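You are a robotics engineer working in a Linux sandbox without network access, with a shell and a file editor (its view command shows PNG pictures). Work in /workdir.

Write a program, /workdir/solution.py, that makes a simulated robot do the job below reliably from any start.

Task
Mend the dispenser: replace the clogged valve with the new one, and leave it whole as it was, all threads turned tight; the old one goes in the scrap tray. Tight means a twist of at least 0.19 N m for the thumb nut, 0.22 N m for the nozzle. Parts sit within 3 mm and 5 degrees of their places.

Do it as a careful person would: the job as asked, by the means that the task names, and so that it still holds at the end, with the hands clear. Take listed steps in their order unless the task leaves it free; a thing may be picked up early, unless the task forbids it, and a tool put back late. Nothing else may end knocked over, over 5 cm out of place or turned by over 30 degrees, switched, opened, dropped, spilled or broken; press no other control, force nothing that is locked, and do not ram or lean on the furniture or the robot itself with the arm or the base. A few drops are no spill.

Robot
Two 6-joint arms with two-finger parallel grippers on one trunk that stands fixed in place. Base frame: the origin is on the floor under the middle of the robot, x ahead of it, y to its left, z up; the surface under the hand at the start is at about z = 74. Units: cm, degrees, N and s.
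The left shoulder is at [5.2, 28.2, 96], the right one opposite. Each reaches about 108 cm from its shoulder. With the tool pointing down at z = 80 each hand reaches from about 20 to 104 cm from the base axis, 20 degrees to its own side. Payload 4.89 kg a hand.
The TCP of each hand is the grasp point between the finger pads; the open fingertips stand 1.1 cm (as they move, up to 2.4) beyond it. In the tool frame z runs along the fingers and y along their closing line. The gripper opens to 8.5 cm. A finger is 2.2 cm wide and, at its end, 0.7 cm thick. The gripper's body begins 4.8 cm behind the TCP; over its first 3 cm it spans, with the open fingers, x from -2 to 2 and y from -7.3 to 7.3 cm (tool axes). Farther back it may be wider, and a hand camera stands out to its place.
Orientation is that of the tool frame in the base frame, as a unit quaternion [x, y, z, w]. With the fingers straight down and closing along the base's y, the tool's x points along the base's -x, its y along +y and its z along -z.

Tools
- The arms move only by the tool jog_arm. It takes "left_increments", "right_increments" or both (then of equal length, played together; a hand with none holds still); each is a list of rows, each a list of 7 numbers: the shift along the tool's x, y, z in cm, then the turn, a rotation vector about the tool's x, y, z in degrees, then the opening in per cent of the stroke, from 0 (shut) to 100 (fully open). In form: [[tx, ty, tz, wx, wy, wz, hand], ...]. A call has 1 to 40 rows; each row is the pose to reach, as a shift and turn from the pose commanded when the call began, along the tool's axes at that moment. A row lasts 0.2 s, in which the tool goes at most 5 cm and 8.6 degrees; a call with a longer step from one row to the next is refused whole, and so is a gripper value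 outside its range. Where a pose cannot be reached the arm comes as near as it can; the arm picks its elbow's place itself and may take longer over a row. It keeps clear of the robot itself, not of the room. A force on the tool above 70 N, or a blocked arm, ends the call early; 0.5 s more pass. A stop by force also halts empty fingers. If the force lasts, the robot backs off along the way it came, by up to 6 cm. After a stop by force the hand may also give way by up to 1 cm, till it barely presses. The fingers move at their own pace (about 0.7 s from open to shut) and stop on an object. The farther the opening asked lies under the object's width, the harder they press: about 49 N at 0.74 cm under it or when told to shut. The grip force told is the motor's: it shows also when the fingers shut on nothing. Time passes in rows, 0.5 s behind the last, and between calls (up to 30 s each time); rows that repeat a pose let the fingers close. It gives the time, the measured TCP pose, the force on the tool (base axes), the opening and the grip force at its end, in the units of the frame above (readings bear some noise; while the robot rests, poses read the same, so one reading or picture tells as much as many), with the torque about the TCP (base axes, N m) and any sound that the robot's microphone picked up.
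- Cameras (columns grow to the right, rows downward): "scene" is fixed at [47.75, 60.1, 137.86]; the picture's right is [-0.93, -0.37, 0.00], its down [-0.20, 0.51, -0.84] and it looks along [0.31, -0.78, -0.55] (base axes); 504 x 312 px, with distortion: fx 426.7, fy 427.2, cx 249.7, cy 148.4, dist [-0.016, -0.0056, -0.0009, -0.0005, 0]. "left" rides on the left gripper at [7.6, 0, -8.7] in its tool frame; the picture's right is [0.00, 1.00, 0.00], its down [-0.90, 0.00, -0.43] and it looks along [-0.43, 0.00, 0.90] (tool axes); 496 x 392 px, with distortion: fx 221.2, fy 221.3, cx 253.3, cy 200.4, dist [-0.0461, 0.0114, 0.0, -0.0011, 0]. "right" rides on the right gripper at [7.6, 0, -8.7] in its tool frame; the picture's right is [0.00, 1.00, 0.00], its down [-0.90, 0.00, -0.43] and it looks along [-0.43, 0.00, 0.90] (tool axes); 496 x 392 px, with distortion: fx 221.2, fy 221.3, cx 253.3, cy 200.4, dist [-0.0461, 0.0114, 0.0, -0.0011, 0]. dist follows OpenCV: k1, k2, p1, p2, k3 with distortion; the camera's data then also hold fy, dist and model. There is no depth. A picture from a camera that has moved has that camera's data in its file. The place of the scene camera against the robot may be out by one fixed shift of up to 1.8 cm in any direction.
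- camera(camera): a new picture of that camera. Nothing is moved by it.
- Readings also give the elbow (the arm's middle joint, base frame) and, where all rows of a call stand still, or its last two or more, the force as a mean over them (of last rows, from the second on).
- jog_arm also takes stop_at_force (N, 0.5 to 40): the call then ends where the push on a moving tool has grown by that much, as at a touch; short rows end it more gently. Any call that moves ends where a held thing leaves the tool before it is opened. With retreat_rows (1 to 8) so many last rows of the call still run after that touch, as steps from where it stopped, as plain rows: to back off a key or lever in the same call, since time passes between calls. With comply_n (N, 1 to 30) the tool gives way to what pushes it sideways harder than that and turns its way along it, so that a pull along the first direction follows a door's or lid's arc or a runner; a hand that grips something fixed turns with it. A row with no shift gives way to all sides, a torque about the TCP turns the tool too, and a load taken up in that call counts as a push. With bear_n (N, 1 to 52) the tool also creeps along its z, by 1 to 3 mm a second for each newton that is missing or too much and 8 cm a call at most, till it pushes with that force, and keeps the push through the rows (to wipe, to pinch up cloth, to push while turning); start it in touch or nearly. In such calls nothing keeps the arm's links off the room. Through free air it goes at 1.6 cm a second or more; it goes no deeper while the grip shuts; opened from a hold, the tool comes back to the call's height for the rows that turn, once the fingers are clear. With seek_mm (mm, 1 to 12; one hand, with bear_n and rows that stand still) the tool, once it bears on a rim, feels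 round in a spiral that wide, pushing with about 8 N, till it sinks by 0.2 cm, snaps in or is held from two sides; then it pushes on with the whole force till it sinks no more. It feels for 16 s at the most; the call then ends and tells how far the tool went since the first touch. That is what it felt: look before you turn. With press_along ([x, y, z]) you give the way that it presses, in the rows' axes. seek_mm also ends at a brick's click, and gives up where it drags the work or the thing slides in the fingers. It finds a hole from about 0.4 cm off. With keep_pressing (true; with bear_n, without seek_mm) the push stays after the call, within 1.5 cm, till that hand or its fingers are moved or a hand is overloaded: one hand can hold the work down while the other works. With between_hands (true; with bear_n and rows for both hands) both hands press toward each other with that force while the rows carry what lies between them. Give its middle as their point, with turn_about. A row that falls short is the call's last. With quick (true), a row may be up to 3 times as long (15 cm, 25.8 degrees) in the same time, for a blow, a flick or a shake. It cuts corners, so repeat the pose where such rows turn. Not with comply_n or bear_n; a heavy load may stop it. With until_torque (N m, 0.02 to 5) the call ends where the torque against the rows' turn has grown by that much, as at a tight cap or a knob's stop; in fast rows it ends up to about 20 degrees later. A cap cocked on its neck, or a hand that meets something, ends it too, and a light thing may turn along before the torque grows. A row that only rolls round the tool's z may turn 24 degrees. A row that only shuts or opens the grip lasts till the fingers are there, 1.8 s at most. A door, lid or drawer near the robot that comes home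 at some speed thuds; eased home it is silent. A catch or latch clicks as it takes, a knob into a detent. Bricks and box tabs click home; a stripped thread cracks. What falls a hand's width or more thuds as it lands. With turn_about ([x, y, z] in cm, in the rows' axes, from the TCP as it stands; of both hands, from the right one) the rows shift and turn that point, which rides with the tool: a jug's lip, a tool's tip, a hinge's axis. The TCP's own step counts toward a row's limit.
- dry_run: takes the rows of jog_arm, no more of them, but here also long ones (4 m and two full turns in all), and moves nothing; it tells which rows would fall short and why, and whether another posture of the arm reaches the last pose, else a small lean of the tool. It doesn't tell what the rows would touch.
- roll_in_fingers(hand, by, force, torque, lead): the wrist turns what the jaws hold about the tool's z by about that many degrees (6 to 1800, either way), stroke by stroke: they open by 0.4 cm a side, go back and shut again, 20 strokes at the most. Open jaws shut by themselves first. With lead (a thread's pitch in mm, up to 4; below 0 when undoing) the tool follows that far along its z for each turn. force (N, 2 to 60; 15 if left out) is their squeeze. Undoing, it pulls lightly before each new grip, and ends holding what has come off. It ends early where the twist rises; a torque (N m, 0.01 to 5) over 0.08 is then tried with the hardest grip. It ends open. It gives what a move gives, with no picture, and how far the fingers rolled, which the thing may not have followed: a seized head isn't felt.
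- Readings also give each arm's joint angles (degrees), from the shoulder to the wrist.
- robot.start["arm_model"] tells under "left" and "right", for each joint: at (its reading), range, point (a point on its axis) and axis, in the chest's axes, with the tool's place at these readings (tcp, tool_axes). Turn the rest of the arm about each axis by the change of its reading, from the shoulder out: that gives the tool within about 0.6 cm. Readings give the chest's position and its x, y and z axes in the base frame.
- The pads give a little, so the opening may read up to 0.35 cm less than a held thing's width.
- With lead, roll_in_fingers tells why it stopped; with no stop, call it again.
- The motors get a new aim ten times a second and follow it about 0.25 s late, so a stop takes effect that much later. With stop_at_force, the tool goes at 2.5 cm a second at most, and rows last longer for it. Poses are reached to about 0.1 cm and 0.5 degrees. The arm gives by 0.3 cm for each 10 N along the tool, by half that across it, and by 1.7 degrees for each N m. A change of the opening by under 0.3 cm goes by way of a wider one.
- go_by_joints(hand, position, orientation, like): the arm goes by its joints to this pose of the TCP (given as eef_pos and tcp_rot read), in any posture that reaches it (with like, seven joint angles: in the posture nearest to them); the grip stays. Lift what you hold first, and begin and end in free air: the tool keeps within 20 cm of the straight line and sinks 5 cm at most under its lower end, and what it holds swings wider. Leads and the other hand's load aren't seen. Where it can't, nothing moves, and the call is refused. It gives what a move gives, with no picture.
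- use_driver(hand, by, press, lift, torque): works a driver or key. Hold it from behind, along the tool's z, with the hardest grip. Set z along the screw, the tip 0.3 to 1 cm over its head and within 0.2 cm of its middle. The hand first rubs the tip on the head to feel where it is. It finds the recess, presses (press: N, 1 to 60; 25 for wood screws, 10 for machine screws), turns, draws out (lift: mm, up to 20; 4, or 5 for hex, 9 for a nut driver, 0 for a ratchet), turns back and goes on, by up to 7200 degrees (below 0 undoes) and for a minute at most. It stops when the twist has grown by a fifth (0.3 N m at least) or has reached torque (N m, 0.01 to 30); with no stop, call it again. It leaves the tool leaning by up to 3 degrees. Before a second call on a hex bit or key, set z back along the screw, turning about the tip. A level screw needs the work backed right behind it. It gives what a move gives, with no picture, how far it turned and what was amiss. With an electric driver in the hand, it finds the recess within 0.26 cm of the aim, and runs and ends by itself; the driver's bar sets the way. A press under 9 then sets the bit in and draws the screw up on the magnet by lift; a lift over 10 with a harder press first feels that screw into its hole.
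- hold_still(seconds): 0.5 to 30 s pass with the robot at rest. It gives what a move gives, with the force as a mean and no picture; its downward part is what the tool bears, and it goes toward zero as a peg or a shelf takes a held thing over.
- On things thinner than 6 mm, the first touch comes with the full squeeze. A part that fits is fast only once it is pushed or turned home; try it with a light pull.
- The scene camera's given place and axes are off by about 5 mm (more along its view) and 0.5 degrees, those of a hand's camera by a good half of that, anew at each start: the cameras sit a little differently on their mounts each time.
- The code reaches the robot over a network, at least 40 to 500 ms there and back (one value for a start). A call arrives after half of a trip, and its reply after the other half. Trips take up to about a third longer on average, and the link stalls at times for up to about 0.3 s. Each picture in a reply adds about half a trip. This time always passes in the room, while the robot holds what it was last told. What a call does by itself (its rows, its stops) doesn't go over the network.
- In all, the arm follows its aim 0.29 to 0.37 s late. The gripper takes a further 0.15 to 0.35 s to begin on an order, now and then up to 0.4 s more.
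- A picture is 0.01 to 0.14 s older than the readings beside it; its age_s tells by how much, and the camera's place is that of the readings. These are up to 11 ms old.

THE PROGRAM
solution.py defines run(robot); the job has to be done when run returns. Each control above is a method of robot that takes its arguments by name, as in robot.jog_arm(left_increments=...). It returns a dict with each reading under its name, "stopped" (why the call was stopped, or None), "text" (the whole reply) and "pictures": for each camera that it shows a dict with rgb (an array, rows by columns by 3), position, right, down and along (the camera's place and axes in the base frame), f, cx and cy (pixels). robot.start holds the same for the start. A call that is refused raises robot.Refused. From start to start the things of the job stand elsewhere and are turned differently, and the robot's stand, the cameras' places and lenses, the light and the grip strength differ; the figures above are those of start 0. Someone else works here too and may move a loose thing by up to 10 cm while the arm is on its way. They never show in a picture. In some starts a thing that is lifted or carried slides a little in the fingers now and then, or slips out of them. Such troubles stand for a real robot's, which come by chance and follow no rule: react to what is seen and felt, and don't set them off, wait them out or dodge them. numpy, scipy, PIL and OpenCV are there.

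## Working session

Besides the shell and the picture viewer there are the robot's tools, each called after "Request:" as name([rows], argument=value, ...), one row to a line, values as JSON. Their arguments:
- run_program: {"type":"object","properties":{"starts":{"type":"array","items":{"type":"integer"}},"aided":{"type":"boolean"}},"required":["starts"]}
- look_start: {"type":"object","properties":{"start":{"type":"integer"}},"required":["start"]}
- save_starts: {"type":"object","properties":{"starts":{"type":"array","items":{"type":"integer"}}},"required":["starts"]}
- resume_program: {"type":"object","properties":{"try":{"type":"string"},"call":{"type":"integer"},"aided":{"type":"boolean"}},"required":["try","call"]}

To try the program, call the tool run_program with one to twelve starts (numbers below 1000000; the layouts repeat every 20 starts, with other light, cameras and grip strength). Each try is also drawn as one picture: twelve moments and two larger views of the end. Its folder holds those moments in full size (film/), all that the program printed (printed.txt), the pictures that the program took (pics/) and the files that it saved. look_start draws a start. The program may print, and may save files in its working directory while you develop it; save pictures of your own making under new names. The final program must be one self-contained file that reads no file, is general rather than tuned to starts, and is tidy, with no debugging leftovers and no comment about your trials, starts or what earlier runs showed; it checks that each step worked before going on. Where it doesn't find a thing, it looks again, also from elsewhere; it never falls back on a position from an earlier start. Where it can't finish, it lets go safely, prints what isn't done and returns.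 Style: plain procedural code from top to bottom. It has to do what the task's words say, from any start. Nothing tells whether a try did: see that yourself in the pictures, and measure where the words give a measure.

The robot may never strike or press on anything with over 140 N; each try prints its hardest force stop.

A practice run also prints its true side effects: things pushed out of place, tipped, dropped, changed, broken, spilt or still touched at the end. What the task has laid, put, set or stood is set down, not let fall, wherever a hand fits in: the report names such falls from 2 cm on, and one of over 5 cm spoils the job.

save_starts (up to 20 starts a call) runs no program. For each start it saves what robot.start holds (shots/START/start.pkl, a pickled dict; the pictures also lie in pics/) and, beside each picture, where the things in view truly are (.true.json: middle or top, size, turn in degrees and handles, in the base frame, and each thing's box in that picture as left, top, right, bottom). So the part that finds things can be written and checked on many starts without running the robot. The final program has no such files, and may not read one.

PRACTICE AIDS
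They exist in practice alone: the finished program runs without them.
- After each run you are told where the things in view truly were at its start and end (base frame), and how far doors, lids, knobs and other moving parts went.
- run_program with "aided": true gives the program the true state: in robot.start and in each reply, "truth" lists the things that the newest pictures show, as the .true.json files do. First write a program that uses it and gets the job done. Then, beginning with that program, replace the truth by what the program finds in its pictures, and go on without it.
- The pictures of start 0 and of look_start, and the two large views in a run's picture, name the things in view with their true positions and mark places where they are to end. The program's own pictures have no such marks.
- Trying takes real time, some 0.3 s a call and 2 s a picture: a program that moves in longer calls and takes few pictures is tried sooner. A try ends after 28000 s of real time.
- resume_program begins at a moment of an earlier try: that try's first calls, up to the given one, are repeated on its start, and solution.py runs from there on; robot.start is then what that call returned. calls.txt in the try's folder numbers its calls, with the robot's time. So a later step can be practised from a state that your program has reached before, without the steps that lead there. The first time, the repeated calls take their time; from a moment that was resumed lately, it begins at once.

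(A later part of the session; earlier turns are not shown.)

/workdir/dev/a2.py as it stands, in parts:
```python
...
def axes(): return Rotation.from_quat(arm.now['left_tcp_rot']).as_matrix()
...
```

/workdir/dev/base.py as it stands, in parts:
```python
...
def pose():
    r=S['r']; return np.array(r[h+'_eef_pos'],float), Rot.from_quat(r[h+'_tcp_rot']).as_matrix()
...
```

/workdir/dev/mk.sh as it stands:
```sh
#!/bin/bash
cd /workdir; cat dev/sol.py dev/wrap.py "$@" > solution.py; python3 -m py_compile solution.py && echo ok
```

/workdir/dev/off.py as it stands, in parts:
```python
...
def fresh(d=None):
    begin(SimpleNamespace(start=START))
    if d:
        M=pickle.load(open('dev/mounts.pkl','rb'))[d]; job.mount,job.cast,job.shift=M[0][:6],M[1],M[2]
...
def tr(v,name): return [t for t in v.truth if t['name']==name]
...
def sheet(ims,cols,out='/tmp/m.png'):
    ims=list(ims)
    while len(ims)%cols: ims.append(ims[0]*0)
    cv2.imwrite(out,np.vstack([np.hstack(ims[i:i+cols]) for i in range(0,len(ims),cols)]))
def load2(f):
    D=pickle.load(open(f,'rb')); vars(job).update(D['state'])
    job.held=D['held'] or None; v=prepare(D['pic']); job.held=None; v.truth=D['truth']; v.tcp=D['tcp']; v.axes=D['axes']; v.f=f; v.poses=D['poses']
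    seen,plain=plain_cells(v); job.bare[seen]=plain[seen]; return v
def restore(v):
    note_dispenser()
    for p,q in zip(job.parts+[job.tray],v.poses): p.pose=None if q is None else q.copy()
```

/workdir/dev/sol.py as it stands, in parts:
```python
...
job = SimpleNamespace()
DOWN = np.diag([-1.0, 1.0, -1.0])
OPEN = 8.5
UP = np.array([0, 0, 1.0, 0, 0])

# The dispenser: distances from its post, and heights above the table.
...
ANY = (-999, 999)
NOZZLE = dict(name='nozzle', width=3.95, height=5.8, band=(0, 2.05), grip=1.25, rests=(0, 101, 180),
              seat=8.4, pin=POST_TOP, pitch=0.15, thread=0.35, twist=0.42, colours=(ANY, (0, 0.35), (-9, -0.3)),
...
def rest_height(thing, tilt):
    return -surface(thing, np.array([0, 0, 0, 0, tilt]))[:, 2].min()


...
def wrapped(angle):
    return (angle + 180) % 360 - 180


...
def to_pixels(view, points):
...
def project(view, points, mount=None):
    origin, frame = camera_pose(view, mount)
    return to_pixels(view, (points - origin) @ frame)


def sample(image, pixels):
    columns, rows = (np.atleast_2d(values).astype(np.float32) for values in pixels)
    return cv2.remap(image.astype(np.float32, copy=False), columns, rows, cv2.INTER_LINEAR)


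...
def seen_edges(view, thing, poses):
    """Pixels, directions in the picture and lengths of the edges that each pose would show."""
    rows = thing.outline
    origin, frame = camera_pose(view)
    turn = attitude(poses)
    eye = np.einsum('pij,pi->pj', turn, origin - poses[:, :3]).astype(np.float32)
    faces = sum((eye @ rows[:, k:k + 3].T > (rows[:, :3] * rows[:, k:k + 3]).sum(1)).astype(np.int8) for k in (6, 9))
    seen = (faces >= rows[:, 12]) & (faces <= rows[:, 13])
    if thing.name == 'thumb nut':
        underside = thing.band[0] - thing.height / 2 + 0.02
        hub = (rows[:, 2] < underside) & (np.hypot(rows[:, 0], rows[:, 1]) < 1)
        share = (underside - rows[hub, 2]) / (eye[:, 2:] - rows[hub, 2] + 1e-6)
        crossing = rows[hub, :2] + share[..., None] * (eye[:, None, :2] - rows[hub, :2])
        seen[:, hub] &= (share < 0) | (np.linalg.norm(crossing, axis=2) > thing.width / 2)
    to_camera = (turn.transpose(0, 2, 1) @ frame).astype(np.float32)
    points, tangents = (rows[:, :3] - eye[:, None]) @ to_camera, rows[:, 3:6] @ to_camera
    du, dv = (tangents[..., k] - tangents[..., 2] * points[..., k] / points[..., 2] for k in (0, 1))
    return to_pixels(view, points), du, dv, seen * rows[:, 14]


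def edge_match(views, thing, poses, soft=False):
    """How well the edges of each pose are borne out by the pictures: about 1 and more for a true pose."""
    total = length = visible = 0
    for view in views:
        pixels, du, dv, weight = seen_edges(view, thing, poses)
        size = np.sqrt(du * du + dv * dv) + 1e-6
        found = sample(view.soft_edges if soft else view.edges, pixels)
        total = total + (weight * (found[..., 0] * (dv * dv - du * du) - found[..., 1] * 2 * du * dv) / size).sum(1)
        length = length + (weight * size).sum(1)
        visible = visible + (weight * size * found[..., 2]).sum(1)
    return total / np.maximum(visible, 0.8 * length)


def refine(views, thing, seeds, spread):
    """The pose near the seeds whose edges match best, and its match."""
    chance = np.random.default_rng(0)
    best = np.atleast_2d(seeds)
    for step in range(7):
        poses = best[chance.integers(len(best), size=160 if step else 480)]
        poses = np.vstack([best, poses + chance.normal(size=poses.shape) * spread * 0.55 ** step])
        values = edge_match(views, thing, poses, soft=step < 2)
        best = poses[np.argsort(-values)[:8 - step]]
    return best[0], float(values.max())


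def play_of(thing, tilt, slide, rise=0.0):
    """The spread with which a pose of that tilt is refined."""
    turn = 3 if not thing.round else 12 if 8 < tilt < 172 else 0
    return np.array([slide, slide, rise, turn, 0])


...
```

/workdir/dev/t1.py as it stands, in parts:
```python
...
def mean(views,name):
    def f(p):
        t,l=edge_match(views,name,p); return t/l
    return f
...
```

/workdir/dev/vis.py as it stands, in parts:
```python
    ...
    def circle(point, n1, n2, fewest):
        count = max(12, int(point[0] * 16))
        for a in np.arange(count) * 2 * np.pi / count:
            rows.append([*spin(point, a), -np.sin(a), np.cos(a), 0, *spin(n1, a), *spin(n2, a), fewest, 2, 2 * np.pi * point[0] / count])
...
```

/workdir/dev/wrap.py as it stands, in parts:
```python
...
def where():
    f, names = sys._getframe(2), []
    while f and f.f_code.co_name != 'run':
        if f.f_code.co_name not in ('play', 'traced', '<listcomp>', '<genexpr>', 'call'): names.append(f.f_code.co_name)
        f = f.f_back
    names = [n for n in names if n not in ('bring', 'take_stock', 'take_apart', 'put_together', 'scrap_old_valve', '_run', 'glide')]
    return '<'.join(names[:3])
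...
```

```bash
cd /workdir; python3 - <<'EOF'
import re
s=open('dev/sol.py').read()
old=s[s.index('def edge_match'):s.index('def refine')]
new='''def edge_match(views, thing, poses, soft=False):
    """How well the pictures bear out each pose's edges, those of every direction: about 1 for a true pose."""
    total = length = visible = 0
    for view in views:
        pixels, du, dv, weight = seen_edges(view, thing, poses)
        square = du * du + dv * dv + 1e-9
        cos, sin = (dv * dv - du * du) / square, -2 * du * dv / square
        found = sample(view.soft_edges if soft else view.edges, pixels)
        lobes = np.maximum(0, np.stack([cos, sin, -cos, -sin])) ** 2 * (weight * np.sqrt(square))
        total = total + (lobes * (found[..., 0] * cos + found[..., 1] * sin)).sum(2)
        length = length + lobes.sum(2)
        visible = visible + (lobes * found[..., 2]).sum(2)
    length = np.maximum(visible, 0.8 * length)
    each = (total + 0.03 * total.sum(0)) / (length + 0.03 * length.sum(0))
    return (each.mean(0) + each.min(0)) / 2


'''
s=s.replace(old,new)
s=s.replace("return to_pixels(view, points), du, dv, seen * rows[:, 14]","return to_pixels(view, points), du, dv, seen * rows[:, 14] * np.where(faces == 1, 1, CREASE).astype(np.float32)")
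s=s.replace("OPEN = 8.5\n","OPEN = 8.5\nCREASE = 1.0\n")
s=s.replace("rests=(0, 101, 180)","rests=(0, 104, 180)")
open('dev/sol.py','w').write(s)
EOF
cat > dev/o5.py <<'EOF'
# examine pairs: value for each rest tilt with z tied
from off import *
sol.CREASE=float(sys.argv[1]); pat=sys.argv[2] if len(sys.argv)>2 else '019'
for d in sorted(glob.glob('runs/%s_start*'%pat)):
    fresh(); fs=[f for f in sorted(glob.glob(d+'/s*.pkl')) if 'examine' in f]; seenp=set()
    for f1,f2 in zip(fs[::2],fs[1::2]):
        vs=[load2(f1),load2(f2)]; v=vs[1]; restore(v)
        aim=v.tcp+v.axes[:,2]*9
        T=[t for t in v.truth if 'centre' in t and any(t['name']==p.name for p in job.parts)]
        if not T: continue
        t=min(T,key=lambda t:np.linalg.norm(np.cross(np.array(t['centre'])-v.tcp,v.axes[:,2])))
        if np.linalg.norm(np.cross(np.array(t['centre'])-v.tcp,v.axes[:,2]))>2 or 'valve' in t['name']: continue
        th=[p for p in job.parts if p.name==t['name']][0]; key=(th.name,tuple(np.round(t['centre']).tolist()),t['tilt'])
        if key in seenp: continue
        seenp.add(key); out=[]
        foot=t['foot_top_z'][0]; foot=job.table if foot<74.25 else foot
        for tilt in th.rests:
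            turns=np.arange(0,360,20) if th.round and tilt%180 else [0]
            seeds=[[*t['centre'][:2],foot+rest_height(th,tilt),t['yaw']+a,tilt] for a in turns]
            p=refine(vs,th,np.array(seeds),play_of(th,tilt,0.5))[0]
            p,val=refine(vs,th,p,play_of(th,tilt,0.12,0.03)/[1,1,1,2,1]+[0,0,0,0,2*(tilt%180>0)])
            out.append((val,tilt,p))
        b=max(out,key=lambda o:o[0]); sec=sorted(o[0] for o in out)[-2] if len(out)>1 else 0
        print('%-9s t%3d %s %s foot %.1f'%(th.name[:9],t['tilt'],d[-2:],f1.split('/')[-1][:4],foot),'OK ' if abs(b[1]-t['tilt'])<8 else 'BAD','%.2f margin %.2f'%(b[0],b[0]-sec),' '.join('%d:%.2f'%(o[1],o[0]) for o in out),'err %.2f az %.0f'%(np.linalg.norm(b[2][:3]-t['centre']),wrapped(b[2][3]-t['yaw'])),flush=True)
EOF
(python3 dev/o5.py 1.0 > /tmp/a.txt 2>&1 &); python3 dev/o5.py 0.4 > /tmp/b.txt 2>&1; sleep 3; paste /tmp/a.txt <(cut -c33-120 /tmp/b.txt) | sort
```

```text
diffuser  t  0 14 s184 foot 74.0 OK  1.02 margin 0.17 0:1.02 90:0.56 112:0.51 180:0.86 err 0.15 az 0	 OK  0.98 margin 0.12 0:0.98 90:0.68 112:0.67 180:0.86 err 0.15 az 0
diffuser  t  0 16 s097 foot 74.0 OK  1.08 margin 0.25 0:1.08 90:0.55 112:0.56 180:0.83 err 0.18 az 0	 OK  1.11 margin 0.32 0:1.11 90:0.70 112:0.74 180:0.79 err 0.19 az 0
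diffuser  t  0 t3 s140 foot 74.0 OK  1.06 margin 0.13 0:1.06 90:0.56 112:0.55 180:0.93 err 0.16 az 0	 OK  0.95 margin 0.05 0:0.95 90:0.68 112:0.61 180:0.90 err 0.13 az 0
diffuser  t  0 t5 s155 foot 74.0 OK  1.07 margin 0.18 0:1.07 90:0.58 112:0.48 180:0.89 err 0.14 az 0	 OK  0.99 margin 0.12 0:0.99 90:0.68 112:0.62 180:0.87 err 0.16 az 0
diffuser  t 90 14 s097 foot 74.0 OK  0.80 margin 0.21 0:0.39 90:0.80 112:0.56 180:0.59 err 0.07 az 89	 OK  0.95 margin 0.24 0:0.48 90:0.95 112:0.70 180:0.70 err 0.07 az 90
diffuser  t 90 17 s097 foot 74.0 OK  0.75 margin 0.10 0:0.44 90:0.75 112:0.53 180:0.65 err 0.07 az 90	 OK  0.94 margin 0.17 0:0.52 90:0.94 112:0.64 180:0.77 err 0.07 az 90
diffuser  t 90 17 s139 foot 74.0 OK  0.72 margin 0.04 0:0.47 90:0.72 112:0.61 180:0.68 err 0.06 az 88	 OK  0.83 margin 0.05 0:0.52 90:0.83 112:0.75 180:0.78 err 0.05 az 89
diffuser  t 90 t3 s097 foot 74.0 OK  0.70 margin 0.10 0:0.43 90:0.70 112:0.49 180:0.60 err 0.07 az 91	 OK  0.87 margin 0.21 0:0.50 90:0.87 112:0.61 180:0.67 err 0.04 az 89
diffuser  t 90 t3 s126 foot 74.0 OK  0.74 margin 0.19 0:0.38 90:0.74 112:0.53 180:0.55 err 0.03 az 92	 OK  0.89 margin 0.27 0:0.45 90:0.89 112:0.62 180:0.60 err 0.02 az 91
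diffuser  t 90 t5 s112 foot 74.0 OK  0.70 margin 0.07 0:0.48 90:0.70 112:0.51 180:0.63 err 0.03 az 94	 OK  0.86 margin 0.15 0:0.54 90:0.86 112:0.62 180:0.71 err 0.04 az 94
diffuser  t 90 t5 s141 foot 74.0 OK  0.69 margin 0.16 0:0.41 90:0.69 112:0.53 180:0.54 err 0.11 az -92	 OK  0.87 margin 0.25 0:0.46 90:0.87 112:0.62 180:0.62 err 0.10 az -92
diffuser  t180 17 s112 foot 74.0 OK  1.33 margin 0.56 0:0.59 90:0.61 112:0.77 180:1.33 err 0.08 az 0	 OK  1.26 margin 0.42 0:0.65 90:0.73 112:0.84 180:1.26 err 0.13 az 0
diffuser  t180 t3 s112 foot 74.0 OK  1.45 margin 0.70 0:0.62 90:0.61 112:0.75 180:1.45 err 0.16 az 0	 OK  1.37 margin 0.45 0:0.65 90:0.83 112:0.92 180:1.37 err 0.17 az 0
diffuser  t180 t5 s127 foot 74.0 OK  1.38 margin 0.56 0:0.63 90:0.61 112:0.82 180:1.38 err 0.08 az 0	 OK  1.32 margin 0.34 0:0.66 90:0.76 112:0.98 180:1.32 err 0.10 az 0
nozzle    t  0 14 s073 foot 74.0 OK  1.06 margin 0.66 0:1.06 104:0.40 180:0.30 err 0.11 az 0	 OK  1.14 margin 0.70 0:1.14 104:0.45 180:0.34 err 0.14 az 0
nozzle    t  0 16 s073 foot 74.0 OK  0.99 margin 0.56 0:0.99 104:0.43 180:0.35 err 0.09 az 0	 OK  1.16 margin 0.68 0:1.16 104:0.48 180:0.40 err 0.09 az 0
nozzle    t  0 17 s073 foot 74.0 OK  1.00 margin 0.64 0:1.00 104:0.37 180:0.35 err 0.08 az 0	 OK  1.10 margin 0.70 0:1.10 104:0.40 180:0.41 err 0.12 az 0
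nozzle    t  0 t3 s073 foot 74.0 OK  1.02 margin 0.62 0:1.02 104:0.40 180:0.31 err 0.11 az 0	 OK  1.15 margin 0.70 0:1.15 104:0.45 180:0.35 err 0.14 az 0
nozzle    t  0 t5 s088 foot 74.0 OK  1.03 margin 0.66 0:1.03 104:0.38 180:0.33 err 0.11 az 0	 OK  1.14 margin 0.74 0:1.14 104:0.40 180:0.36 err 0.12 az 0
nozzle    t104 14 s059 foot 74.0 OK  0.97 margin 0.72 0:0.25 104:0.97 180:0.24 err 0.04 az -103	 OK  1.16 margin 0.86 0:0.30 104:1.16 180:0.23 err 0.04 az -103
nozzle    t104 17 s059 foot 74.0 OK  0.98 margin 0.70 0:0.28 104:0.98 180:0.18 err 0.04 az -103	 OK  1.14 margin 0.87 0:0.26 104:1.14 180:0.24 err 0.04 az -103
nozzle    t105 16 s059 foot 74.0 OK  1.06 margin 0.79 0:0.28 104:1.06 180:0.20 err 0.09 az -97	 OK  1.26 margin 0.93 0:0.32 104:1.26 180:0.21 err 0.07 az -96
nozzle    t105 t3 s059 foot 74.0 OK  1.00 margin 0.75 0:0.26 104:1.00 180:0.25 err 0.02 az -96	 OK  1.21 margin 0.93 0:0.27 104:1.21 180:0.27 err 0.04 az -96
nozzle    t105 t5 s074 foot 74.0 OK  1.01 margin 0.76 0:0.25 104:1.01 180:0.19 err 0.06 az -122	 OK  1.16 margin 0.91 0:0.25 104:1.16 180:0.19 err 0.04 az -123
nozzle    t105 t7 s059 foot 74.0 OK  1.02 margin 0.75 0:0.27 104:1.02 180:0.15 err 0.08 az -95	 OK  1.11 margin 0.80 0:0.31 104:1.11 180:0.14 err 0.07 az -95
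thumb nut t  0 16 s158 foot 74.0 OK  1.24 margin 0.16 0:1.24 42:1.08 90:0.71 180:0.72 err 0.08 az 0	 OK  1.33 margin 0.15 0:1.33 42:1.18 90:0.78 180:0.83 err 0.10 az 0
thumb nut t  0 t3 s214 foot 74.0 OK  1.30 margin 0.25 0:1.30 42:1.05 90:0.60 180:0.79 err 0.07 az 0	 OK  1.34 margin 0.16 0:1.34 42:1.18 90:0.89 180:0.87 err 0.07 az 0
thumb nut t  0 t3 s262 foot 74.0 OK  1.32 margin 0.22 0:1.32 42:1.10 90:0.66 180:0.84 err 0.09 az 0	 OK  1.38 margin 0.16 0:1.38 42:1.22 90:0.86 180:0.93 err 0.07 az 0
thumb nut t  0 t9 s373 foot 74.0 OK  1.30 margin 0.21 0:1.30 42:1.08 90:0.71 180:0.75 err 0.07 az 0	 OK  1.40 margin 0.15 0:1.40 42:1.25 90:0.83 180:0.85 err 0.05 az 0
thumb nut t  0 t9 s425 foot 82.4 OK  1.46 margin 0.29 0:1.46 42:1.17 90:0.65 180:0.87 err 0.05 az 0	 OK  1.46 margin 0.21 0:1.46 42:1.25 90:0.88 180:0.96 err 0.04 az 0
thumb nut t 90 14 s231 foot 74.0 BAD 0.71 margin 0.02 0:0.64 42:0.71 90:0.69 180:0.50 err 0.44 az 130	 OK  0.82 margin 0.06 0:0.69 42:0.76 90:0.82 180:0.54 err 0.08 az 89
thumb nut t 90 16 s144 foot 74.0 OK  0.72 margin 0.02 0:0.66 42:0.70 90:0.72 180:0.51 err 0.07 az 90	 OK  0.90 margin 0.18 0:0.72 42:0.70 90:0.90 180:0.56 err 0.07 az 90
thumb nut t 90 t3 s187 foot 74.0 OK  0.73 margin 0.05 0:0.68 42:0.68 90:0.73 180:0.50 err 0.11 az 89	 OK  0.83 margin 0.04 0:0.76 42:0.79 90:0.83 180:0.55 err 0.05 az 89
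thumb nut t 90 t3 s200 foot 74.0 BAD 0.72 margin 0.02 0:0.70 42:0.72 90:0.70 180:0.53 err 0.47 az 139	 OK  0.85 margin 0.07 0:0.77 42:0.77 90:0.85 180:0.56 err 0.07 az 89
thumb nut t 90 t5 s202 foot 74.0 OK  0.76 margin 0.07 0:0.66 42:0.69 90:0.76 180:0.49 err 0.08 az 92	 BAD 0.80 margin 0.01 0:0.72 42:0.80 90:0.80 180:0.51 err 0.41 az 63
thumb nut t 90 t9 s411 foot 74.0 OK  0.78 margin 0.07 0:0.66 42:0.71 90:0.78 180:0.50 err 0.03 az 89	 OK  0.92 margin 0.14 0:0.73 42:0.78 90:0.92 180:0.54 err 0.03 az 90
thumb nut t 90 t9 s438 foot 74.0 OK  0.78 margin 0.09 0:0.63 42:0.69 90:0.78 180:0.49 err 0.03 az 89	 OK  0.90 margin 0.14 0:0.70 42:0.75 90:0.90 180:0.55 err 0.02 az 89
thumb nut t180 t9 s179 foot 74.0 BAD 1.08 margin 0.14 0:1.08 42:0.90 90:0.46 180:0.94 err 0.15 az 0	 BAD 1.15 margin 0.14 0:1.15 42:0.97 90:0.52 180:1.00 err 0.16 az 0
thumb nut t180 t9 s235 foot 82.4 BAD 1.19 margin 0.13 0:1.19 42:0.86 90:0.59 180:1.06 err 0.14 az 0	 BAD 1.20 margin 0.10 0:1.20 42:0.94 90:0.61 180:1.10 err 0.15 az 0
```

```bash
cd /workdir; cat > dev/o6.py <<'EOF'
from off import *
ims=[]
L=[('9','s179'),('9','s181'),('9','s235'),('9','s237'),('9','s373'),('9','s375'),('9','s425'),('9','s427'),('9','s411'),('9','s413'),('5','s202'),('5','s204'),('14','s231'),('14','s233'),('3','s187'),('3','s189'),('3','s214'),('3','s216')]
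for d,n in L:
    fresh(); v=load2(glob.glob('runs/019_start%s/%s*'%(d,n))[0])
    t=min(tr(v,'thumb nut'),key=lambda t:np.linalg.norm(np.cross(np.array(t['centre'])-v.tcp,v.axes[:,2])))
    th=job.parts[2]; pose=np.array([*t['centre'],t['yaw']+90,t['tilt']])
    pose,val=refine([v],th,pose,play_of(th,t['tilt'],0.1))
    u,w=project(v,pose[:3]); u,w=int(u),int(w); S=5; R=30
    im=cv2.resize(np.ascontiguousarray(v.picture['rgb'][w-R:w+R,u-R:u+R,::-1]),None,fx=S,fy=S,interpolation=cv2.INTER_CUBIC); im2=im.copy()
    px,du,dv,wt=seen_edges(v,th,pose[None])
    for a,b,c in zip(px[0][0],px[1][0],wt[0]):
        if c>0: cv2.circle(im2,(int((a-u+R+.5)*S),int((b-w+R+.5)*S)),1,(255,0,0),-1)
    im,im2=im[::-1,::-1].copy(),im2[::-1,::-1].copy(); cv2.putText(im,'%s %s t%d %.2f'%(d,n,t['tilt'],val),(3,14),0,.5,(0,0,255),1)
    ims.append(np.vstack([im,im2]))
sheet(ims,6)
EOF
python3 dev/o6.py
```

```text
(no output)
```

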